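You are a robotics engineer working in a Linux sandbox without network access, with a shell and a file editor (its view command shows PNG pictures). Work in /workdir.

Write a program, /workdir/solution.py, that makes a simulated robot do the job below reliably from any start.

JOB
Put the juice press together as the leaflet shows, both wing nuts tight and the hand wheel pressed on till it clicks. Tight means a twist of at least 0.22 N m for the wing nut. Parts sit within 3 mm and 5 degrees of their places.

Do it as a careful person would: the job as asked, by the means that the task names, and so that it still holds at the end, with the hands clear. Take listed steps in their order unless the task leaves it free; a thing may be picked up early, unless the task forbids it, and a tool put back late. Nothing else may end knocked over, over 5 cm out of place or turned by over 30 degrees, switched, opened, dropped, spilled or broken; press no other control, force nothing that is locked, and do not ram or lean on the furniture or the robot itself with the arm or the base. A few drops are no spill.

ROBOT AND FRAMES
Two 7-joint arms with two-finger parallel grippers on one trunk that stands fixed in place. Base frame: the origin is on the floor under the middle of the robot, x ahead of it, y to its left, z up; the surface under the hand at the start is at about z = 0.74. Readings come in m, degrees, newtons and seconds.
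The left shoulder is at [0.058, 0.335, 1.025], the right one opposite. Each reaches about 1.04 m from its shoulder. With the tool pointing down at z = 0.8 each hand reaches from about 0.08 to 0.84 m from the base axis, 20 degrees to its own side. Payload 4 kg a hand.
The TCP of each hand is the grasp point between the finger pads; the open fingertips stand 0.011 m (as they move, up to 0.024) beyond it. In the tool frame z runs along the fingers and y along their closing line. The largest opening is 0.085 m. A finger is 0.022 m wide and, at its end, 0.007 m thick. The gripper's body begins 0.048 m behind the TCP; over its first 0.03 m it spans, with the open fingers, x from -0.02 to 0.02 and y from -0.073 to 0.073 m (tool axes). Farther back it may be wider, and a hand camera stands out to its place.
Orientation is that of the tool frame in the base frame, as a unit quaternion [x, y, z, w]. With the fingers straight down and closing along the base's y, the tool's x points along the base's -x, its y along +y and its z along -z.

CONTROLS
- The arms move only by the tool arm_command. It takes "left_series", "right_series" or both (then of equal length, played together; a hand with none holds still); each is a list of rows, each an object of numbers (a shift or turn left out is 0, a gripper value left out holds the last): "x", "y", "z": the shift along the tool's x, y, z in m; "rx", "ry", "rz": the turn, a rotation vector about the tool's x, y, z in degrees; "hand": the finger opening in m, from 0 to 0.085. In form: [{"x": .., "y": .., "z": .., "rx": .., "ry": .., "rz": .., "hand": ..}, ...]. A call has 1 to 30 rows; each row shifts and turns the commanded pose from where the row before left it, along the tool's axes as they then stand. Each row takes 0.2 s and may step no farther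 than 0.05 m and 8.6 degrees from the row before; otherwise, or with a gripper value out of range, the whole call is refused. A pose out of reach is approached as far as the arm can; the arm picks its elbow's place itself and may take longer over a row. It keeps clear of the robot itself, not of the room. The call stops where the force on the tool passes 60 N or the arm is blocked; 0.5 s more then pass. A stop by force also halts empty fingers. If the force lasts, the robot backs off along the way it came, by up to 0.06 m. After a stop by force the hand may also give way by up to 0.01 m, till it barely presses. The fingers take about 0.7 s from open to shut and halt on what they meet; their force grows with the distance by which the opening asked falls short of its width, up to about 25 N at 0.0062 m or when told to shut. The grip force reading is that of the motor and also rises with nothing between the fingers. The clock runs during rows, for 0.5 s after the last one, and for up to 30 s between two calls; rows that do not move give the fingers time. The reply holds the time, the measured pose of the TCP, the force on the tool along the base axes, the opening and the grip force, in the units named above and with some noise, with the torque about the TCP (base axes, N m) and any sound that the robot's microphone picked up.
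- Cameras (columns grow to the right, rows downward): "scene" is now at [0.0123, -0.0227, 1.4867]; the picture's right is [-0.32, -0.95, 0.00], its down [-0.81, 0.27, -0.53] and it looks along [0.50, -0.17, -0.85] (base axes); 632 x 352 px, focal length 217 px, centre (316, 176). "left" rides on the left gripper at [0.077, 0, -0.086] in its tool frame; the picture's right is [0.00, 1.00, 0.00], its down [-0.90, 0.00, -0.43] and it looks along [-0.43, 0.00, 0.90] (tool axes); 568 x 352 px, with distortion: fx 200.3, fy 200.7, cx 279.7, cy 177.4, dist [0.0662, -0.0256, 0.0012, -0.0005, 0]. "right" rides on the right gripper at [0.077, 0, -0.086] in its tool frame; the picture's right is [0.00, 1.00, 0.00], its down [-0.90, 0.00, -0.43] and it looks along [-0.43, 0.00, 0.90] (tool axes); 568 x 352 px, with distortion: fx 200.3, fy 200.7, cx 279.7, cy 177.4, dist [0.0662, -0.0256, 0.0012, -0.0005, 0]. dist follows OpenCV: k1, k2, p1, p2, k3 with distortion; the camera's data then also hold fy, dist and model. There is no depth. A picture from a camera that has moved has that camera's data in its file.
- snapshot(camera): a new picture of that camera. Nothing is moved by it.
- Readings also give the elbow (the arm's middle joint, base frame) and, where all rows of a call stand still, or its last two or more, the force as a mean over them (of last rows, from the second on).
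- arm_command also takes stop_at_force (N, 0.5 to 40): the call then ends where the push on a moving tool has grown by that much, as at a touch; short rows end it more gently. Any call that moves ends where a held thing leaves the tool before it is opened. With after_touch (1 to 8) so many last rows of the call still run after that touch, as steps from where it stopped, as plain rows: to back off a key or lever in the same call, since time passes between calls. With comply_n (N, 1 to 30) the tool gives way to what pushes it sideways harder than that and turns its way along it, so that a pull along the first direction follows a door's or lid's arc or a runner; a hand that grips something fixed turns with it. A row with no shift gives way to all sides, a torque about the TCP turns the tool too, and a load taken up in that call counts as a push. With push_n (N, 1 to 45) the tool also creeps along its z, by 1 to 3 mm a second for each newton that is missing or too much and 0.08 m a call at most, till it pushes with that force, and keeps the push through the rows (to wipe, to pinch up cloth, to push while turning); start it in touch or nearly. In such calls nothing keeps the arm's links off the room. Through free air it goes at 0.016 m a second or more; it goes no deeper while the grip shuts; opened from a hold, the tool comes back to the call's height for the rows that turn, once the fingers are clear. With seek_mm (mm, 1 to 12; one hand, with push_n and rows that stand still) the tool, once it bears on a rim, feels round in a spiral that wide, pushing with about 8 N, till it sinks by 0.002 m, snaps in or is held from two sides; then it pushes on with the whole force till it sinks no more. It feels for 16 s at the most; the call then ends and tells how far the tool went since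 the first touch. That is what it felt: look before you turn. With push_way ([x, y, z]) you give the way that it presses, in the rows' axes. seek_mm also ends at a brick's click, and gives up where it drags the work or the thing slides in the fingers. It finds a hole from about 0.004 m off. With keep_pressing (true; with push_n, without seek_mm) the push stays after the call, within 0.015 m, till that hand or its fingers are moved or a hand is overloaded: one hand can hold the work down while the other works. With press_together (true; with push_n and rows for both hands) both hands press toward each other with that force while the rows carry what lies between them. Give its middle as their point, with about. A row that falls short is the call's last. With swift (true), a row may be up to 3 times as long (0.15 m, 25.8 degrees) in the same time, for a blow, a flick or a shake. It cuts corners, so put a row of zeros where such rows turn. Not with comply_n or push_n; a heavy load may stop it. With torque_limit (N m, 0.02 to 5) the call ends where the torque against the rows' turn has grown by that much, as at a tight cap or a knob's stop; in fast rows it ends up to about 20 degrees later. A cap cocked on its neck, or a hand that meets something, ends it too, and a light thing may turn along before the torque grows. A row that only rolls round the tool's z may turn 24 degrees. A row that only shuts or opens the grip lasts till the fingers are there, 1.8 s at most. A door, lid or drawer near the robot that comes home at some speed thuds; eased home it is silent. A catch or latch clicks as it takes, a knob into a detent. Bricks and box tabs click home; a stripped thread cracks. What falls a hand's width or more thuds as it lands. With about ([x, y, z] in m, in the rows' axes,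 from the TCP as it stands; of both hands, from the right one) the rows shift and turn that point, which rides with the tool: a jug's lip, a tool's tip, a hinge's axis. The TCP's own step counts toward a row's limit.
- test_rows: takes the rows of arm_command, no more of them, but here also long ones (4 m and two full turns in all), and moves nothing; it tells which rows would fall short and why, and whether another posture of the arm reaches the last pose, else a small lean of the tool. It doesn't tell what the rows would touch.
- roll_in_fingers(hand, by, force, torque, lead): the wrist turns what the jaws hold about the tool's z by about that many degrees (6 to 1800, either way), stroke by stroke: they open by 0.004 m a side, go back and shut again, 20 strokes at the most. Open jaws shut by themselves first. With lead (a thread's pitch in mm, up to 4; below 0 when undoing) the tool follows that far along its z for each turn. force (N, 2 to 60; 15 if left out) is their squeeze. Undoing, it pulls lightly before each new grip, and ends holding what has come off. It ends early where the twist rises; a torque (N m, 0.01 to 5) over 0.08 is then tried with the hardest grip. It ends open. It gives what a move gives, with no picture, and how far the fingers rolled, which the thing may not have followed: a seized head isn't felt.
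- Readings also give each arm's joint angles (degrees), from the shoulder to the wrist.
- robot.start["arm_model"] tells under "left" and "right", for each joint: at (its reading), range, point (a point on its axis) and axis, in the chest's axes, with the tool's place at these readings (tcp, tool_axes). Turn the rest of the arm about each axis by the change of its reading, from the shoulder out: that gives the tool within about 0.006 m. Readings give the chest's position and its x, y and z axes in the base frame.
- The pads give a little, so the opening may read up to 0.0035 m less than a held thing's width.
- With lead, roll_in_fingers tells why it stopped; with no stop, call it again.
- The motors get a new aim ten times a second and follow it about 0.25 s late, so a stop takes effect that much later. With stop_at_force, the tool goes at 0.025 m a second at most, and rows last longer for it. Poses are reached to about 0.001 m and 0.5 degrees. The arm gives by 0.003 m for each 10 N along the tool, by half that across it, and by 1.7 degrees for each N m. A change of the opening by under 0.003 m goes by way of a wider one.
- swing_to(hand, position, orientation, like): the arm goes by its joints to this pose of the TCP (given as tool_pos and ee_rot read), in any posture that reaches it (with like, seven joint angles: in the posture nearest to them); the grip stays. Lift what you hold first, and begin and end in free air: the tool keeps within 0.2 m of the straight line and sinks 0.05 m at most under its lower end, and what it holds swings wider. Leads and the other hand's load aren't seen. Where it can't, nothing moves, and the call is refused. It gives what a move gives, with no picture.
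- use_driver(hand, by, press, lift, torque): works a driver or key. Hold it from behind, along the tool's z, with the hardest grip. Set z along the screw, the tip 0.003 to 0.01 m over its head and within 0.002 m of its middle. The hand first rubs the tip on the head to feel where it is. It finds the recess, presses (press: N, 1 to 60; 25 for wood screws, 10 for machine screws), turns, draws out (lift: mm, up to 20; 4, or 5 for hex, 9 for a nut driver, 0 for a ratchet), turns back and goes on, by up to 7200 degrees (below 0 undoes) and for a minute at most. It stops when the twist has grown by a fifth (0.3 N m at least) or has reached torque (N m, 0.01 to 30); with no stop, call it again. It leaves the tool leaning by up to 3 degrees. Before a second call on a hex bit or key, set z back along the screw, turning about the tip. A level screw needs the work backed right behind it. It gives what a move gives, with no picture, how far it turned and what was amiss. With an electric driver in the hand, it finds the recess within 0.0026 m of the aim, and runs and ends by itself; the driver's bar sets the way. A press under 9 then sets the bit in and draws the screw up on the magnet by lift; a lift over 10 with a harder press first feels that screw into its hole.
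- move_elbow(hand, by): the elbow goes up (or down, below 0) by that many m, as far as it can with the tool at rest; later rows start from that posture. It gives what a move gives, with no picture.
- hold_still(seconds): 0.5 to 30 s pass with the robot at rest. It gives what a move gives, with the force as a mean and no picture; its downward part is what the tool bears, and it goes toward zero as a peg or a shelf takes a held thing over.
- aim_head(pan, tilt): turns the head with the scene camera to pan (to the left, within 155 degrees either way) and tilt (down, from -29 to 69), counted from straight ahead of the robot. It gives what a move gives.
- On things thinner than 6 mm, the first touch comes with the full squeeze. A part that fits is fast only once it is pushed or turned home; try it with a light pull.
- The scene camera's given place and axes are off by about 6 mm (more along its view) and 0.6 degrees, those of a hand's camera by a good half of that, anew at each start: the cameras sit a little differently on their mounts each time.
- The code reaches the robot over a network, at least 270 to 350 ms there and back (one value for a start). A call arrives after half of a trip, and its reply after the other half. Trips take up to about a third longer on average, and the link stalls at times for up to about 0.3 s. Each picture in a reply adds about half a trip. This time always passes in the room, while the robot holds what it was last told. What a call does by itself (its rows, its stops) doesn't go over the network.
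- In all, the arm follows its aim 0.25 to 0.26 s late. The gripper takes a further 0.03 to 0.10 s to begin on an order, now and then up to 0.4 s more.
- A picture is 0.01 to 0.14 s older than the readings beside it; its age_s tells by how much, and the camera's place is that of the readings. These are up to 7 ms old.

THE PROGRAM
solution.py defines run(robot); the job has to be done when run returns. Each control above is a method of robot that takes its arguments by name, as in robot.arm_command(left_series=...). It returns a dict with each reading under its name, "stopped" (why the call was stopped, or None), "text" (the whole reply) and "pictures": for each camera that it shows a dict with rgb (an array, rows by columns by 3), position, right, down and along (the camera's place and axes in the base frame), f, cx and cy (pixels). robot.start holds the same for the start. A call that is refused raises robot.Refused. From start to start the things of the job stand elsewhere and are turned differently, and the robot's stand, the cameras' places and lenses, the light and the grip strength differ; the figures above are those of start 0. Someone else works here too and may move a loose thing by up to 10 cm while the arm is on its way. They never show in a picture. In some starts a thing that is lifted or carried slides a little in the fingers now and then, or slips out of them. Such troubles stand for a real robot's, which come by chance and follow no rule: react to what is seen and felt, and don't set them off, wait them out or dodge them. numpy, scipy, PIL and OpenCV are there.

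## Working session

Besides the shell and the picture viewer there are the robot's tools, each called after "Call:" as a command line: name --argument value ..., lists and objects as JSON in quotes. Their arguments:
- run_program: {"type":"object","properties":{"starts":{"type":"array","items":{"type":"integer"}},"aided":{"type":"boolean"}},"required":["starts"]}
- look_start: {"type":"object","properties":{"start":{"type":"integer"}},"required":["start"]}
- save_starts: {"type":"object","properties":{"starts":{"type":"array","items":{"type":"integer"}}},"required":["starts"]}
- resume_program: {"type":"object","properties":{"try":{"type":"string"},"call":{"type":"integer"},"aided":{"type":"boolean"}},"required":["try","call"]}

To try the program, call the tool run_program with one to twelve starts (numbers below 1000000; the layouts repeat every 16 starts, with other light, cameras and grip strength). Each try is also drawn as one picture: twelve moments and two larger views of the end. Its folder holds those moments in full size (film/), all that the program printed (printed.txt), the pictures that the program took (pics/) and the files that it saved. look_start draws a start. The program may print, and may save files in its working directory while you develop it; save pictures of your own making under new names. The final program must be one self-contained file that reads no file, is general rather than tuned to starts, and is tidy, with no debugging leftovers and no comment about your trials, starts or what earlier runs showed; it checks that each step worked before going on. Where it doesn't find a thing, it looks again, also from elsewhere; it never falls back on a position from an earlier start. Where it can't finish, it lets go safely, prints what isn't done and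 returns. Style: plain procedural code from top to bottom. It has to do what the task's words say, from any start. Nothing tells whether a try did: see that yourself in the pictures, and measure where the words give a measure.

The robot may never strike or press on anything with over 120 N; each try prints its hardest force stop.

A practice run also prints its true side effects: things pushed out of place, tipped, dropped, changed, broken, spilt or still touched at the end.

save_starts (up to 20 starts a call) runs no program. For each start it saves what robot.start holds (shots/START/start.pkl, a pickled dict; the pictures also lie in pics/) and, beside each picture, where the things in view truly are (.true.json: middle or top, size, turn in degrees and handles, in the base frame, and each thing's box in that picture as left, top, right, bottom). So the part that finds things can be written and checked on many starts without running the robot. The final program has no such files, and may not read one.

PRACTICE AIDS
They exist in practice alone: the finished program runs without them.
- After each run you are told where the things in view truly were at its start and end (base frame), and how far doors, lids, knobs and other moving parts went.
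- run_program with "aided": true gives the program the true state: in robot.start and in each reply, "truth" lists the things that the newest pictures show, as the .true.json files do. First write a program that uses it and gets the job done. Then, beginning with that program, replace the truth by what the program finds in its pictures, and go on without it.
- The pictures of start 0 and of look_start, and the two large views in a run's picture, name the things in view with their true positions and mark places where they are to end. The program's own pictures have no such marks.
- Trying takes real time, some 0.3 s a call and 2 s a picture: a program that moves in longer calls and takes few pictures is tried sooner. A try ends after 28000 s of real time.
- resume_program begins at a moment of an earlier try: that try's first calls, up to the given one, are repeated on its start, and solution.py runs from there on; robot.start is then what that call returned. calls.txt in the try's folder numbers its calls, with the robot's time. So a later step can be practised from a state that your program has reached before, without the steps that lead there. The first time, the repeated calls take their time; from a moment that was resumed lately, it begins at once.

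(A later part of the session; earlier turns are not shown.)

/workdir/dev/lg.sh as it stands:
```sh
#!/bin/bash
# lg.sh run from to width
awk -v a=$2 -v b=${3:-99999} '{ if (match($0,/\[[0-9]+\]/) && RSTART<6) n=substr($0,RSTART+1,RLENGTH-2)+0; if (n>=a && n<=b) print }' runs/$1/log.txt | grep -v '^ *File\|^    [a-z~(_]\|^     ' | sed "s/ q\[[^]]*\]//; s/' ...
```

```bash
cd /workdir; dev/lg.sh 033_start108 212 256 200 | grep -av ' pic \|view>' | head -40; echo; dev/lg.sh 033_start108 430 470 200 | grep -a '# plan\|found'; echo ---104; T=1 dev/lg.sh 033_start104 295 362 190 | grep -av ' pic \|view>' | head -50
```

```text
 [212] t485.6 g>lower r 359.9 -289.3 830.5 y262.7 l0.3 s-0.1 F[0.1,0.5,-0.1] w45.3 {sf: 4} 
 # lower gap -1.4 off [0.7 0.7]
 [213] t487.1 pick_up>set_finge r 359.8 -289.2 830.6 y262.8 l-0.1 s-0.1 F[-0.6,-0.1,0.8] w26.2 
 [214] t488.4 pick_up>slide_out r 359.4 -290.2 830.8 y262.7 l-0.1 s-0.1 F[-0.3,-0.3,-4.7] w26.2 
 [215] t489.6 pick_up>slide_out r 350.4 -290.1 831.3 y262.7 l-0.1 s-0.1 F[1.4,-0.6,-5.9] w26.2 {sf: 12} 
 [216] t490.7 move_part>pick_up r 349.6 -289.5 852.4 y262.7 l0.0 s-0.2 F[0.2,-0.1,-6.1] w26.2 
 [217] t493.6 go>travel r 471.5 -207.7 981.2 y269.9 l-0.2 s-0.0 F[-0.8,0.7,-5.9] w26.2 
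 [218] t495.2 lower>centre r 470.5 -208.2 974.7 y269.8 l-0.2 s0.5 F[0.6,-0.5,-3.0] w26.2 {sf: 5} row 1: TOUCH 
 # lower gap 44.1 off [ 1.4 -0.6]
 [219] t512.7 g>feel_in r 471.1 -210.6 974.1 y269.0 l-0.3 s0.8 F[-0.8,0.9,2.8] w26.2 {'push_n': 8, 'seek_mm': 3} 
 # feel_in gap 43.5 off [ 2.5 -2.8]
 [220] t514.4 go>travel r 469.9 -209.2 978.3 y270.9 l0.2 s-0.8 F[0.2,1.0,-5.4] w26.2 
 [221] t515.8 lower>centre r 470.3 -207.9 975.3 y270.9 l0.2 s-0.7 F[0.6,-0.3,-4.1] w26.2 {sf: 5} row 1: TOUCH 
 # lower gap 44.7 off [-0.7 -1. ]
 [222] t533.3 g>feel_in r 473.5 -201.6 974.7 y271.0 l0.5 s-0.2 F[0.2,-0.9,2.5] w26.2 {'push_n': 8, 'seek_mm': 6} 
 # feel_in gap 44.1 off [3.4 4.9]
 [223] t537.1 go>travel r 347.0 -100.3 855.8 y210.3 l0.4 s-0.3 F[-0.3,0.6,-5.8] w26.2 
 [224] t538.1 lower>centre r 350.2 -98.9 851.9 y210.3 l0.4 s-0.3 F[-0.4,0.2,-5.6] w26.2 {sf: 5} 
 [225] t540.2 g>lower r 349.2 -99.5 830.8 y210.3 l0.4 s-0.3 F[-0.5,0.2,-5.3] w26.2 {sf: 3} row 1: TOUCH 
 # lower gap -1.1 off [-0.3 -0.1]
 [226] t541.5 let_go>set_finge r 349.4 -99.2 832.0 y210.3 l0.4 s-0.3 F[0.6,-0.3,-0.2] w45.5 
 [227] t542.8 put_aside>let_go r 349.3 -99.2 893.1 y210.3 l0.3 s-0.3 F[-0.1,0.1,0.2] w45.5 
look_for press head [227] t543 [ 0.3494 -0.1 0.7946]
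 [228] t547.7 go>travel r 341.5 -178.7 997.6 y83.7 l18.0 s0.3 F[-0.5,-0.8,0.5] w85.2 
 [230] t552.0 go>travel r 428.7 -107.8 999.7 y173.8 l17.9 s0.2 F[0.1,0.1,-0.1] w85.2 
 [232] t556.1 go>travel r 357.2 -19.3 1000.7 y263.7 l18.1 s-0.2 F[-0.7,-0.3,-0.6] w85.2 
 # find_fallen ('press head', 0.82, array([ 0.3473, -0.0997, 30.2704, 0.74 , 0. , 0. ]), array([ 0.3473, -0.0997, 0.798 ]))
 # found [ 0.3473 -0.0997 30.2704 0.74 0. 0. ]
 # TRUE [0.347, -0.1, 0.798] [0.256, 0.099, 0.116] 0 err [0.3 0.3 0. ]
 # plan press head right cost 0.17 span 0.026 from [ 0.3473 -0.0997 30.2704 0.74 0. 0. ] to [ 0.4704 -0.2089 90.0854 0.84 0. 0. ] pick [ 0.3473 -0.0997 0.8319 210.2704 0. ] put [ 0.4704 -0.2089 0.9319
 [235] t572.3 go>travel r 347.3 -98.3 891.5 y210.0 l0.0 s0.1 F[0.2,-1.1,0.1] w85.2 
 # find ('press head', 0.66, array([ 0.3475, -0.1 , 30.224 , 0.74 , 0. , 0. ]))
 [237] t574.5 pick_up>set_finge r 347.2 -98.4 891.1 y210.1 l0.1 s0.1 F[-0.1,-0.3,-0.5] w45.1 
 [238] t575.6 pick_up>reach_dow r 346.9 -99.0 884.9 y210.1 l0.1 s0.1 F[0.1,-0.1,0.1] w45.1 {sf: 5} 
 [239] t578.5 g>lower r 346.8 -98.7 831.8 y210.1 l0.1 s0.1 F[0.5,0.6,-0.4] w45.1 {sf: 4} 
 # lower gap -0.1 off [-0.2 0.7]
 [240] t580.0 pick_up>set_finge r 347.1 -99.2 832.0 y210.1 l0.1 s0.2 F[0.4,-1.4,0.7] w26.1 
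 [241] t581.4 move_part>pick_up r 346.6 -99.3 851.8 y210.1 l0.1 s0.1 F[0.2,0.3,-5.4] w26.1 
 [242] t584.7 go>travel r 471.0 -209.8 980.9 y269.7 l-0.3 s0.2 F[-0.5,-0.3,-7.2] w26.1 
 [243] t586.2 lower>centre r 470.9 -207.8 975.8 y270.2 l-0.2 s0.1 F[0.6,0.2,-4.9] w26.1 {sf: 5} row 1: TOUCH 

 # found [ 0.3491 -0.0993 29.8813 0.74 0. 0. ]
 # plan press head right cost 0.17 span 0.026 from [ 0.3491 -0.0993 29.8813 0.74 0. 0. ] to [ 0.4704 -0.2089 90.0854 0.84 0. 0. ] pick [ 0.3491 -0.0993 0.8319 209.8813 0. ] put [ 0.4704 -0.2089 0.9319
 # plan press head right cost 0.24 span 0.026 from [ 0.4704 -0.2089 90.0854 0.84 0. 0. ] to [ 0.5 -0.7 90.0854 0.74 0. 0. ] pick [ 0.4704 -0.2089 0.9319 270.0854 0. ] put [ 0.5 -0.7 0.8319 90.0854 0. 
---104
 [295] t818.0 go>travel r 517.3 -48.3 979.0 y101.0 l17.8 s-0.4 F[0.0,-0.4,-0.5] T[0.04,0.02,0.0] w85.4 
 [297] t822.2 go>travel r 534.2 -23.8 910.3 y191.3 l18.0 s-0.0 F[0.3,0.4,-0.4] T[0.01,0.01,-0.01] w85.4 
 [299] t826.0 go>travel r 508.7 -6.2 910.7 y281.3 l18.2 s-0.1 F[-0.3,0.1,-0.4] T[-0.02,-0.01,-0.03] w85.4 
 [301] t829.8 go>travel r 490.1 -32.3 979.1 y11.4 l18.1 s-0.2 F[0.2,0.3,-0.4] T[0.05,-0.01,0.0] w85.4 
 # find_fallen ('stave', 0.4, array([ 0.5048, -0.0289, 0.1137, 0.7433, -2.2927, 11.7227]), array([ 0.515 , -0.0269, 0.7922]))
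 # found [ 0.5048 -0.0289 0.1137 0.7433 -2.2927 11.7227]
 # TRUE [0.509, -0.02, 0.801] [0.024, 0.01, 0.1] 13 err [ 6. -6.9 -8.8]
 # TRUE [0.441, 0.07, 0.802] [0.024, 0.01, 0.1] 8 err [ 74. -96.9 -9.8]
 # TRUE [0.456, 0.07, 0.801] [0.024, 0.01, 0.1] 13 err [ 59. -96.9 -8.8]
 # TRUE [0.523, -0.008, 0.802] [0.024, 0.01, 0.1] 8 err [ -8. -18.9 -9.8]
look_for stave [302] t830 [ 0.4702 -0.2103 0.838 ]
 [303] t852.6 go>travel r 300.4 -550.7 1120.0 y150.0 l0.1 s-0.2 F[-0.1,-0.2,-0.2] T[0.06,0.0,0.01] w85.4 
 [304] t857.1 go>travel l 476.2 81.2 1000.2 y79.9 l0.2 s0.0 F[-0.3,-0.4,-0.4] T[0.03,-0.01,-0.03] w85.5 
 [306] t860.4 go>travel l 424.7 122.0 999.8 y149.9 l-20.1 s0.2 F[-0.2,0.7,-0.2] T[-0.01,0.01,0.01] w85.5 
 [308] t864.4 go>travel l 485.9 97.2 1000.2 y230.1 l0.2 s-0.4 F[-1.1,0.4,-0.7] T[0.02,-0.01,0.0] w85.5 
 [310] t868.9 go>travel l 299.4 501.4 1118.6 y209.9 l0.1 s0.1 F[-0.2,-0.1,-0.2] T[-0.05,0.07,0.01] w85.5 
 [311] t872.7 go>travel r 476.7 -200.1 927.9 y61.8 l18.2 s-0.1 F[-0.4,-0.6,0.0] T[0.02,-0.02,-0.01] w85.4 
 [313] t877.1 go>travel r 460.6 -205.1 909.9 y152.1 l17.9 s-0.2 F[1.1,0.1,-0.5] T[0.01,-0.03,0.01] w85.4 
 [315] t880.9 go>travel r 465.6 -220.6 928.9 y241.9 l18.1 s-0.1 F[0.0,-0.3,-0.2] T[0.0,0.0,0.01] w85.4 
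 [317] t884.6 go>travel r 481.2 -215.5 909.7 y332.0 l18.1 s-0.1 F[0.5,-0.4,-0.3] T[-0.03,0.01,-0.01] w85.4 
 # find_fallen ('stave', 0.3, array([ 0.4504, 0.0241, 98.2305, 0.74 , 0. , 0. ]), array([0.4504, 0.0241, 0.79 ]))
 [319] t896.6 go>travel r 360.1 -449.4 1130.6 y179.9 l-22.1 s-0.0 F[-0.6,0.8,0.5] T[-0.03,0.01,-0.02] w85.4 
 [320] t898.8 go>travel r 301.3 -549.9 1120.6 y149.9 l0.1 s0.0 F[0.5,0.4,0.5] T[-0.02,0.02,0.0] w85.4 
 [321] t904.9 go>swing r 300.2 -549.7 1120.4 y149.8 l0.2 s0.1 F[-0.6,-0.4,0.6] T[0.0,-0.02,0.03] w85.4 
 [322] t906.9 go>travel r 359.7 -450.6 1130.4 y180.0 l-22.3 s0.1 F[0.8,0.5,-0.8] T[0.02,0.04,-0.01] w85.4 
 [324] t910.1 go>travel r 580.2 -419.1 1129.4 y180.0 l-21.9 s0.0 F[0.8,-0.3,-0.5] T[0.01,0.03,-0.01] w85.4 
 [326] t913.1 go>travel r 560.2 -139.8 1130.2 y179.8 l-22.0 s0.2 F[0.4,-0.8,0.6] T[-0.02,0.04,0.02] w85.4 
 [328] t915.6 go>travel r 359.5 -139.5 1129.2 y180.0 l-22.3 s0.0 F[-0.1,-0.9,0.6] T[-0.02,-0.01,-0.02] w85.4 
 [330] t919.6 go>travel r 301.0 -551.1 1120.0 y150.3 l-0.1 s-0.3 F[-0.3,0.4,0.3] T[-0.03,0.05,0.01] w85.4 
 [331] t921.7 go>travel l 359.7 419.4 1129.7 y180.0 l-21.9 s-0.4 F[0.3,-0.4,-0.2] T[0.01,0.0,-0.02] w85.5 
 [333] t925.5 go>travel l 579.5 360.7 1130.9 y180.0 l-22.1 s-0.1 F[-0.1,0.6,0.3] T[0.0,-0.01,-0.01] w85.5 
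 [335] t928.4 go>travel l 559.3 100.8 1131.9 y180.0 l-22.3 s-0.1 F[0.1,0.0,0.3] T[0.02,0.02,-0.01] w85.5 
 [337] t931.8 go>travel l 359.9 99.7 1129.8 y180.0 l-22.1 s0.1 F[0.1,-0.1,-0.2] T[0.0,0.0,0.01] w85.5 
 # find_fallen ('stave', 0.26, array([ 0.4983, -0.0097, 90.7084, 0.764 , 0. , 90. ]), array([0.4976, 0.0403, 0.764 ]))
 [339] t950.4 go>travel l 464.2 16.8 910.4 y33.1 l17.8 s0.0 F[-0.5,0.8,0.1] T[-0.04,0.03,-0.02] w85.5 
 [341] t955.3 go>travel l 518.1 7.0 910.6 y123.0 l17.9 s-0.1 F[0.2,0.7,0.5] T[0.0,-0.01,0.04] w85.5 
 [343] t959.5 go>travel l 529.2 61.9 910.0 y213.4 l18.1 s-0.1 F[-1.2,-0.2,0.2] T[-0.02,-0.02,0.02] w85.5 
 [345] t963.3 go>travel l 475.8 72.3 910.0 y303.4 l18.3 s-0.2 F[-0.3,0.3,-0.2] T[0.03,0.02,0.02] w85.5 
 # find_fallen ('stave', 0.2, array([ 0.4988, -0.0092, 92.0975, 0.764 , 0. , 90. ]), array([0.497 , 0.0408, 0.764 ]))
 # MISSING [ 0.4702 -0.1483 180.0407 0.768 0. 0. ]
 # TRUE [0.509, -0.02, 0.801] [0.024, 0.01, 0.1] 13 err [ -38.8 -128.3 17. ]
 # TRUE [0.441, 0.07, 0.802] [0.024, 0.01, 0.1] 8 err [ 29.2 -218.3 16. ]
 # TRUE [0.456, 0.07, 0.801] [0.024, 0.01, 0.1] 13 err [ 14.2 -218.3 17. ]
 # TRUE [0.523, -0.008, 0.802] [0.024, 0.01, 0.1] 8 err [ -52.8 -140.3 16. ]
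 # plan stave left cost 0.10 span 0.024 from [ 0.5048 -0.0289 0.1137 0.7433 -2.2927 11.7227] to None pick [ 0.5191 -0.0261 0.8269 89.8751 0. ] put 2.3746729702334037
 [347] t985.2 go>travel l 518.3 -26.3 892.8 y89.8 l-0.1 s0.1 F[-0.3,0.2,0.1] T[0.01,0.02,0.02] w35.3 
 [348] t986.2 go>travel l 518.5 -25.9 887.0 y89.8 l-0.0 s0.2 F[-0.3,0.3,-0.7] T[0.0,0.03,0.0] w35.3 
 [349] t987.6 pick_up>reach_dow l 518.9 -27.3 873.9 y89.8 l-0.1 s0.1 F[-0.9,-0.2,0.3] T[0.01,0.01,0.02] w35.3 {sf: 5} 
 [350] t988.7 lower>centre l 518.1 -25.8 873.3 y89.8 l-0.1 s0.1 F[0.2,-0.5,-0.3] T[0.01,0.01,0.01] w35.3 {sf: 5} 
 [351] t991.5 g>lower l 518.5 -24.4 827.1 y89.8 l-0.0 s0.2 F[0.5,-0.6,0.1] T[0.01,-0.03,0.0] w35.3 {sf: 4} 
```

```bash
cd /workdir; wc -l src/*; cat src/10_head.py src/60_work.py
```

```text
  184 src/10_head.py
  138 src/15_shapes.py
  110 src/20_pictures.py
  338 src/30_find.py
  352 src/40_plan.py
  188 src/50_look.py
  380 src/60_work.py
 1690 total
"""Put the juice press together: drain plate, strainer, staves, hoop, head, wing nuts, hand wheel.

Lengths are in m and angles in degrees. A hand pose is (x, y, z, yaw, lean): the closing line of the
fingers stays level, and the tool leans about it.
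"""
from itertools import chain, product
from types import SimpleNamespace as Record

import cv2
import numpy as np
from scipy.ndimage import gaussian_filter, map_coordinates, maximum_filter
from scipy.optimize import least_squares
from scipy.spatial.transform import Rotation

HANDS = ('right', 'left')
SHOULDER = {'left': np.array([0.058, 0.335, 1.025]), 'right': np.array([0.058, -0.335, 1.025])}
PARK = {'left': np.array([0.30, 0.50, 1.12, 210, 0]), 'right': np.array([0.30, -0.55, 1.12, 150, 0])}
STRETCHED = {'left': np.array([0.52, 0.65, 1.27, 214, -60]), 'right': np.array([0.50, -0.72, 1.27, 140, -60])}
UPPER_ARM, FOREARM, WRIST = 0.4208, 0.3143, 0.309
CAMERA_PLACE = np.array([0.077, 0, -0.086])
ROW = ('x', 'y', 'z', 'rx', 'ry', 'rz')
OPEN = 0.085
TABLE = 0.74
UP = np.array([0.0, 0.0, 1.0])

now = Record()


class Trouble(Exception):
    """A step cannot be finished."""


class Lost(Exception):
    """The part has left the fingers, has turned in them or cannot be carried on."""


# ---------------------------------------------------------------- geometry

def wrap(angle, period=360):
    return (angle + period / 2) % period - period / 2


def direction(angle):
    return np.stack([np.cos(np.radians(angle)), np.sin(np.radians(angle))], -1)


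def bearing(vector):
    return np.degrees(np.arctan2(vector[..., 1], vector[..., 0]))


def placed(points, place):
    """Points of a thing's own frame, for the thing standing at (x, y, yaw)."""
    points = np.array(points, float)
    c, s = direction(place[2])
    points[..., :2] = points[..., :2] @ [[c, s], [-s, c]] + place[:2]
    return points


def axes(pose):
    """The tool's axes, as columns."""
    pose = np.asarray(pose, float)
    (c, s), (cl, sl) = np.moveaxis(direction(pose[..., 3]), -1, 0), np.moveaxis(direction(pose[..., 4]), -1, 0)
    return np.stack([np.stack(row, -1) for row in ((-c * cl, -s, c * sl), (-s * cl, c, s * sl), (-sl, 0 * c, -cl))], -2)


def shoulder_to_wrist(hand, pose):
    return pose[..., :3] - WRIST * axes(pose)[..., 2] - SHOULDER[hand]


def unwound(hand, pose):
    """The same pose, with the yaw counted so that it lies within the wrist's range of roll."""
    pose = np.array(pose, float)
    natural = bearing(shoulder_to_wrist(hand, pose)) + 180
    pose[..., 3] = natural + wrap(pose[..., 3] - natural)
    return pose


def posture(hand, poses):
    """Joint angles with the elbow up, and how much the arm has to spare there: in reach, and to the other arm at rest."""
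    poses = np.atleast_2d(poses)
    wrist = shoulder_to_wrist(hand, poses)
    span = np.linalg.norm(wrist, axis=1)
    j4 = np.arccos(np.clip((span ** 2 - UPPER_ARM ** 2 - FOREARM ** 2) / (2 * UPPER_ARM * FOREARM), -1, 1))
    j2 = np.arccos(wrist[:, 2] / span) - np.arctan2(FOREARM * np.sin(j4), UPPER_ARM + FOREARM * np.cos(j4))
    j1, j2, j4 = bearing(wrist), np.degrees(j2), np.degrees(j4)
    forearm = Rotation.from_euler('ZY', np.c_[j1, j2 + j4], degrees=True)
    j5, j6, j7 = (forearm.inv() * Rotation.from_matrix(axes(poses))).as_euler('ZYZ', degrees=True).T
    j7 = wrap(j7 + 180)
    side = 1 if hand == 'right' else -1
    joints = np.c_[side * j1, j2, 0 * j1, j4, -side * j5, j6, -side * j7]
    angles_spare = np.min([142 - j4, 115 - j6, j6 - 8, 160 - abs(j7), 162 - abs(poses[:, 3] - j1 - 180)], axis=0)
    other = HANDS[hand == 'right']
    apart = [np.linalg.norm((wrist + SHOULDER[hand] - point[:3])[:, :2], axis=1) - 0.23 for point in (SHOULDER[other], PARK[other])]
    return joints, np.min([UPPER_ARM + FOREARM - 0.008 - span, 0.003 * angles_spare, *apart], axis=0)


def spare_reach(hand, poses):
    return posture(hand, poses)[1]


# ---------------------------------------------------------------- moving the arms

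def measured(hand):
    position = np.add(now.reply[hand + '_tool_pos'], [*now.mount[hand][6:], 0])
    return position, Rotation.from_quat(now.reply[hand + '_ee_rot']).as_matrix()


def pose_of(hand):
    position, frame = measured(hand)
    return unwound(hand, np.r_[position, bearing(frame[:, 1]) - 90, np.degrees(np.arctan2(-frame[2, 0], -frame[2, 2]))])


def width(hand):
    return now.reply[hand + '_gripper_width']


def play(hand, rows, **options):
    """Send rows to one arm; tells why it stopped early, if it did. Rows count from the commanded pose, which no
    reading gives: it is reckoned from the rows and drawn towards the measured pose."""
    rows = [{key: float(value) for key, value in row.items()} for row in rows]
    now.reply = now.robot.arm_command(**{hand + '_series': rows}, **options)
    position, frame = now.aim[hand]
    for row in rows:
        step = [row.get(key, 0) for key in ROW]
        position, frame = position + frame @ step[:3], frame @ Rotation.from_rotvec(step[3:], degrees=True).as_matrix()
    reached, reached_frame = measured(hand)
    lag, twist = reached - position, Rotation.from_matrix(frame.T @ reached_frame).as_rotvec()
    if now.reply['stopped'] or 'push_n' in options or np.linalg.norm(lag) > 0.01:
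        now.aim[hand], now.doubt[hand] = (reached, reached_frame), 0.8
    elif any(key in ROW for row in rows for key in row):
        doubt = now.doubt[hand]
        now.aim[hand] = position + doubt * lag, frame @ Rotation.from_rotvec(doubt * twist).as_matrix()
        now.doubt[hand] = max(doubt / (1 + doubt), 0.2)
    return now.reply['stopped']


def set_fingers(hand, opening):
    play(hand, [{'hand': opening}])


def shift(hand, step, **options):
    """Move straight by a step given in base axes."""
    count = int(np.linalg.norm(step) / 0.045) + 1
    return play(hand, [dict(zip(ROW, now.aim[hand][1].T @ step / count))] * count, **options)


def follow(hand, path, opening=None, **options):
    """Move through the poses of a path, a row each; tells whether the hand got to its end.
    The fingers open wider only once they are up."""
    path = np.array(path)
    position, frame = now.aim[hand]
    rows = []
    for pose, next_frame in zip(path, axes(path)):
        step = np.r_[frame.T @ (pose[:3] - position), Rotation.from_matrix(frame.T @ next_frame).as_rotvec(degrees=True)]
        parts = int(max(np.linalg.norm(step[:3]) / 0.0495, np.linalg.norm(step[3:]) / 8.5)) + 1
        rows += [dict(zip(ROW, step / parts)) for _ in range(parts)]
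        position, frame = pose[:3], next_frame
    if opening is not None:
        summit = np.argmax(path[:, 2] > path[:, 2].max() - 0.005)
        rows[summit if opening > width(hand) else 0]['hand'] = opening
    for first in range(0, len(rows), 30):
        if play(hand, rows[first:first + 30], **options):
            return False
    return np.linalg.norm(measured(hand)[0] - position) < 0.02


def line(start, goal, step=0.035):
    """Poses from after the start to the goal, near enough to each other to be rows."""
    change = goal - start
    count = int(max(np.linalg.norm(change[:3]) / step, np.linalg.norm(change[3:]) / 7.5)) + 1
    return start + change * np.arange(1, count + 1)[:, None] / count


def swing(hand, pose):
    """Go by the joints into the elbow-up posture at this pose; tells whether the arm found a way there."""
    try:
        now.reply = now.robot.swing_to(hand=hand, position=pose[:3].tolist(), like=posture(hand, pose)[0][0].tolist(),
                                       orientation=Rotation.from_matrix(axes(pose)).as_quat().tolist())
    except now.robot.Refused:
        return False
    finally:
        now.aim[hand], now.doubt[hand] = measured(hand), 0.5
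    return True



# ---------------------------------------------------------------- picking up and setting down

DEPTH = {'drain plate': 0.014, 'strainer': 0.016, 'stave': 0.014, 'hoop': 0.013, 'press head': 0.031, 'wing nut': 0.003,
         'hand wheel': 0.011}
PITCH = 0.00125


def where(hand, point):
    """Where a point is that rides with the tool."""
    position, frame = measured(hand)
    return position + frame @ point


def centre(hand, point, goal, tolerance):
    """Bring a point of the tool to the goal, which the arm hits only roughly each time; False if it touches."""
    for _ in range(4):
        error = goal - where(hand, point)
        if np.linalg.norm(error[:2]) < tolerance and abs(error[2]) < 0.002:
            break
        if shift(hand, error, stop_at_force=5):
            return False
    return True


def lower(hand, point, goal, depth, beyond, tolerance, force):
    """Centre a point of the tool this far over the goal, then let it down till it is beyond it or touches.
    Tells how far above the goal it ends."""
    if centre(hand, point, goal + depth * UP, tolerance):
        error = goal - where(hand, point)
        shift(hand, error * [0.5, 0.5, 1] - beyond * UP, stop_at_force=force)
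    return where(hand, point)[2] - goal[2]


def holding(way):
    return abs(width(way.hand) - way.grip.span + 0.0005) < 0.0033


def overlap(way, pose):
    """How far the fingertips reach below the top of the thing that they hold in this pose."""
    return (way.load[:, :3] @ axes(pose)[2]).max() - lowest_finger(way.grip.span, pose[4])


def let_go(way):
    """Open the fingers and draw them off the thing, which can then be gripped again in the same pose."""
    way.pick = pose_of(way.hand)
    set_fingers(way.hand, max(way.grip.opening, width(way.hand) + 0.007))
    shift(way.hand, (overlap(way, way.pick) + 0.012) * UP)


def slide_out(way, margin):
    """Draw a thing sideways from under what hangs over it."""
    steps = (np.arange(0, 0.07, 0.003)[:, None, None] * direction(np.arange(0, 360, 15))).reshape(-1, 2)
    poses = lifted(way.pick, 0.004) + np.pad(steps, ((0, 0), (0, 3)))
    rows = way.rows[beside(way.pick[:2], way.rows).argsort()[:30]]
    free = np.minimum(clearance(poses, way.load, rows) - margin, clearance(poses, hand_balls(way.grip.span), rows)) > 0
    if free.argmax():
        shift(way.hand, 0.0015 * UP)
        shift(way.hand, np.r_[steps[free.argmax()], 0], stop_at_force=12)


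def reach_down(way, depth):
    """Bring the fingers from above to the pick, or a little beside it if one of them meets an edge; tells whether
    they got there."""
    hand = way.hand
    if follow(hand, line(pose_of(hand), lifted(way.pick, depth)), stop_at_force=5):
        for aside in (0, 0.003, -0.003):
            if lower(hand, np.zeros(3), way.pick[:3] + aside * axes(way.pick)[:, 1], depth, 0, 0.001, 4) < 0.004:
                if now.reply['stopped']:
                    shift(hand, 0.001 * UP)
                return True
            shift(hand, 0.006 * UP)
    shift(hand, 0.03 * UP)
    now.failed.append(way.pick)
    return False


def pick_up(way):
    """Grip a thing and lift it a little; tells whether the hand has it."""
    hand, thing, grip = way.hand, way.thing, way.grip
    depth = overlap(way, way.pick) + 0.006
    upright_on_table = thing.place[3] == TABLE and not tip_of(thing.place)
    check = upright_on_table and thing.kind != 'stave' and way.target is not None
    just_seen, thing.just_seen = thing.just_seen, False
    opening = OPEN if check else grip.opening
    if not go(hand, raised(lifted(way.pick, 0.06 if check else depth), hand_balls(opening), way.rows, 0.012), opening):
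        now.failed.append(way.pick)
        return False
    if check:
        if not still_there(hand, thing) and not just_seen:
            return False
        way.pick = min(holds(hand, thing.place, grip, way.pick[4], grip.step), key=lambda pose: abs(pose[3] - way.pick[3]))
        set_fingers(hand, grip.opening)
    if not reach_down(way, depth):
        return False
    set_fingers(hand, 0)
    position, frame = measured(hand)
    way.point = (thing.place[[0, 1, 3]] - position) @ frame
    way.point[1] = -grip.off[1]
    if not holding(way):
        now.failed.append(way.pick)
        let_go(way)
        return False
    if hull_of(thing.kind, thing.place)[:, 2].min() < TABLE + 0.004:
        slide_out(way, 0.004 if upright_on_table else 0)
    shift(hand, 0.02 * UP)
    if not holding(way):
        raise Lost
    return True


def carry_over(way, pose, height):
    """Carry the thing to at least this height over a pose; tells whether it got there."""
    return go(way.hand, raised(lifted(pose, height), np.vstack([hand_balls(way.grip.span), way.load]), way.rows, 0.012), 0, way)


def put_aside(way):
    """Set what the hand holds on a free part of the table and let go; tells about where it then is."""
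    hand = way.hand
    way.grip = Record(**dict(vars(way.grip), span=width(hand), opening=min(max(way.grip.opening, width(hand) + 0.01), OPEN)))
    pose = resting_pose(way, pose_of(hand))
    if pose is not None and carry_over(way, pose, 0.025):
        lower(hand, np.zeros(3), pose[:3], 0.02, 0.012, 0.003, 3)
    else:
        shift(hand, -0.3 * UP, stop_at_force=3)
    point = where(hand, way.load[:, :3].mean(0))
    let_go(way)
    return point


def push(way):
    """Put the shut fingers down beside a thing and push it along; tells about where it then is."""
    hand = way.hand
    now.failed.append(way.pick)
    if go(hand, raised(lifted(way.pick, 0.02), hand_balls(0), obstacles(), 0.012), 0):
        if follow(hand, line(pose_of(hand), way.pick), stop_at_force=4):
            shift(hand, way.step, stop_at_force=6)
            shift(hand, -0.15 * way.step)
        shift(hand, 0.03 * UP)
    return middle_of(way.thing.kind, way.thing.place) + way.step


# ---------------------------------------------------------------- fitting the parts

def set_down(way, force):
    """Carry the thing over its target and let it down till it bears; tells how far above the target that is."""
    depth = DEPTH[way.thing.kind] + 0.006
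    if not carry_over(way, way.put, depth + 0.012):
        raise Lost
    gap = lower(way.hand, way.point, way.target[[0, 1, 3]], depth, 0.006, 0.0007, force)
    if not holding(way):
        raise Lost
    return gap


def feel_in(way, force, seek):
    """Feel round for the way in; tells how far above the target the thing then is."""
    play(way.hand, [{'x': 0}] * 3, push_n=force, seek_mm=seek)
    return where(way.hand, way.point)[2] - way.target[3]


def seat(way, seek):
    if set_down(way, 10) > 0.003:
        if feel_in(way, 8, seek) > 0.008:
            return False
        shift(way.hand, (way.target[[0, 1, 3]] - where(way.hand, way.point)) * [0.7, 0.7, 0], stop_at_force=6)
    return True


def press_on(way, seek):
    """Push the hand wheel onto the spindle till it clicks."""
    set_down(way, 10)
    if 'snap' not in now.reply['text']:
        feel_in(way, 25, seek)
    return 'snap' in now.reply['text'] and 'pop' not in now.reply['text']


def fast(hand):
    """Try with a light pull whether the held thing is fixed."""
    before = measured(hand)[0][2]
    return bool(play(hand, [{'z': -0.0015}] * 6, stop_at_force=8)) and measured(hand)[0][2] < before + 0.005


def tighten(hand):
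    """Turn on in small steps: the fingers slide round the boss till they meet the wings, then the twist rises."""
    for _ in range(10):
        play(hand, [{'rz': 3.5}] * 2)
        if now.reply[hand + '_wrist_torque'][2] > 0.6:
            return True
    return False


def screw_on(way, seek):
    """Start a wing nut on its stud and run it down, half a turn to a grip, till it is tight."""
    hand = way.hand
    last_yaw = bearing(way.put[:2] - SHOULDER[hand][:2]) + 90
    way.put[3] = last_yaw + 240
    if set_down(way, 4) > 0.0015 and seek > 3:
        feel_in(way, 6, 3)
    for _ in range(4):
        play(hand, [{'rz': 15}] * 4, push_n=4, torque_limit=0.2)
    if not fast(hand):
        return False
    pose = np.r_[way.target[:2], pose_of(hand)[2] + 0.002, 0, 0]
    for _ in range(22):
        pose[3] = pose_of(hand)[3] + 180
        play(hand, [{'hand': 0.052}] + [{'rz': -22.5}] * 8)
        follow(hand, [pose])
        set_fingers(hand, 0)
        if width(hand) < 0.002:
            raise Lost
        count = round((pose[3] - last_yaw) / 18)
        pose[2] -= PITCH * count / 20
        if play(hand, [{'rz': 18, 'z': PITCH / 20}] * count, torque_limit=0.15) and tighten(hand):
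            return True
    raise Trouble('the wing nut does not get tight')


def move_part(way, finish):
    """Take a thing along a way; None if it ends at the way's target, else the point round which to look for it."""
    try:
        if not pick_up(way):
            return middle_of(way.thing.kind, way.thing.place)
        if way.target is not None and any(finish(way, seek) for seek in (3, 6)):
            let_go(way)
            return None
    except Lost:
        pass
    try:
        if width(way.hand) > 0.002:
            return put_aside(way)
    except Lost:
        pass
    shift(way.hand, 0.06 * UP)
    return np.r_[pose_of(way.hand)[:2], TABLE + 0.02]


def loose_parts(kind):
    return [thing for thing in now.things if thing.kind == kind and not thing.step]


def bring(kind, target, finish):
    """Take a loose thing of this kind to a target, whatever happens to it on the way, and give that thing.
    One that has gone out of sight is looked for again when no other is left, or when it may be what blocks the target."""
    now.failed = []
    for attempt in range(16):
        missing = sum(step.kind == kind for step in STEPS) > sum(thing.kind == kind for thing in now.things)
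        if missing and (attempt % 3 == 2 or not loose_parts(kind)):
            home = now.rack if kind == 'stave' and not loose_parts(kind) else now.base
            if not look_for(add_thing(kind, target), middle_of(home.kind, home.place), []) and not loose_parts(kind):
                raise Trouble(f'the {kind} is not to be seen')
        way = plan(loose_parts(kind), target)
        thing = way.thing
        thing.step = None
        point = move_part(way, finish if way.target is target else seat) if way.grip.span else push(way)
        if point is not None:
            now.upset = True
            look_for(thing, point, [] if way.target is None else [way.target])
            continue
        thing.place, thing.way = way.target.copy(), way
        if thing.kind == 'wing nut':
            thing.place[2] = pose_of(way.hand)[3]
        if way.target is target:
            return thing
    raise Trouble(f'the {kind} could not be brought to its place')


def set_aside(thing):
    """Take a part to a roomy place on the table, or a stave to the rack."""
    ways = [way for way in (direct([thing], place) for place in resting_places(thing)[:30]) if way]
    if not ways:
        raise Trouble(f'the {thing.kind} is in the way, with no room for it elsewhere')
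    rooms = [beside(hull_of(thing.kind, way.target), way.rows).min() for way in ways]
    bring(thing.kind, ways[np.argmin([way.cost + ramp(room, 0.08, 0.03) for way, room in zip(ways, rooms)])].target, seat)


def clear_base():
    """Set the head further off if its bar hangs over the base."""
    for head in loose_parts('press head'):
        hull = hull_of(head.kind, head.place)
        if beside(hull[hull[:, 2] > TABLE + 0.05], pillars([now.base])).min() < 0.004:
            set_aside(head)


def slide(thing, step):
    """Grip a part again where the hand let go of it and slide it by a step; tells whether the hand got at it."""
    way, rows = thing.way, obstacles(thing)
    hand, balls, depth = way.hand, hand_balls(way.grip.opening), overlap(way, way.pick) + 0.006
    if (clearance(way.pick, balls, rows)[0] < 0
            or not go(hand, raised(lifted(way.pick, depth), balls, rows, 0.012), way.grip.opening)
            or not reach_down(way, depth)):
        return False
    centre(hand, np.zeros(3), way.pick[:3], 0.0005)
    set_fingers(hand, 0)
    centre(hand, np.zeros(3), way.pick[:3] + [*step, 0], 0.0005)
    let_go(way)
    return True


def true_up(kind, closed_in_by):
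    """A round part has play in its seat: look from above and slide it to the middle. If it is far off,
    the parts that close it in come off again; if it has left its seat, it is due once more."""
    thing = next(thing for thing in now.things if thing.kind == kind)
    for _ in range(6):
        error = off_place(thing.way.hand, thing)
        size = np.linalg.norm(error)
        if size < 0.0012:
            return
        if size < 0.01 and slide(thing, -error * min(1, 0.0025 / size)):
            continue
        if size < 0.0025:
            return
        around = [other for other in now.things if other.kind == closed_in_by and other.step]
        for other in sorted(around, key=lambda other: -STEPS.index(other.step)):
            other.step, other.just_seen = None, True
            set_aside(other)
        if not around:
            thing.step = None
            look_for(thing, middle_of(kind, thing.place), [])
            return


def step_of(kind, x, y, yaw, height, finish=seat):
    """A step of the leaflet: a kind of part, its place in the base's frame, and how it is fitted."""
    return Record(kind=kind, point=(x, y), yaw=yaw, height=height, finish=finish)


STEPS = [step_of('drain plate', 0, 0, 0, 0.028),
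         step_of('strainer', -SOCKET, 0, 0, 0.022),
         *(step_of('stave', *POCKET * direction(angle), angle + 90, 0.028)
           for angle in (-90, 90, -60, -120, -30, -150, 0, 180, 30, 150, 60, 120)),
         step_of('hoop', 0, 0, 0, 0.115),
         step_of('press head', 0, 0, 90, 0.100),
         *(step_of('wing nut', 0, side, 0, 0.192, screw_on) for side in (-POST, POST)),
         step_of('hand wheel', 0, 0, 0, 0.205, press_on)]


def steps_due():
    return [step for step in STEPS if all(thing.step is not step for thing in now.things)]


def fit_part(step):
    target = standing(placed(step.point, now.base.place), now.base.place[2] + step.yaw, TABLE + step.height)
    now.upset = False
    bring(step.kind, target, step.finish).step = step
    if step.kind == 'drain plate' or step.kind in ('strainer', 'stave') and now.upset:
        true_up('drain plate', 'stave')
    if step.kind in ('hoop', 'press head'):
        true_up('hoop', 'press head')


def withdraw():
    """Let down and release what the hand may still hold, and take the hand away."""
    hand = now.out
    if hand and now.reply[hand + '_finger_force'] > 10 and width(hand) > 0.002:
        shift(hand, -0.3 * UP, stop_at_force=3)
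        set_fingers(hand, min(width(hand) + 0.012, OPEN))
    if hand:
        go(hand, PARK[hand], OPEN)


def run(robot):
    now.robot, now.reply, now.things, now.out, now.failed = robot, robot.start, [], None, []
    now.aim, now.doubt, now.grey = {}, {}, {}
    now.mount = {hand: np.zeros(8) for hand in HANDS}
    try:
        take_stock()
        clear_base()
        for _ in range(2 * len(STEPS)):
            if steps_due():
                fit_part(steps_due()[0])
    except (Trouble, robot.Refused) as trouble:
        print(f'Stopped: {trouble}.')
    try:
        withdraw()
    except (Trouble, robot.Refused) as trouble:
        print(f'The hand is not quite clear: {trouble}.')
    missing = ', '.join(step.kind for step in steps_due())
    print(f'Not fitted: {missing}.' if missing else 'The press is put together.')
```

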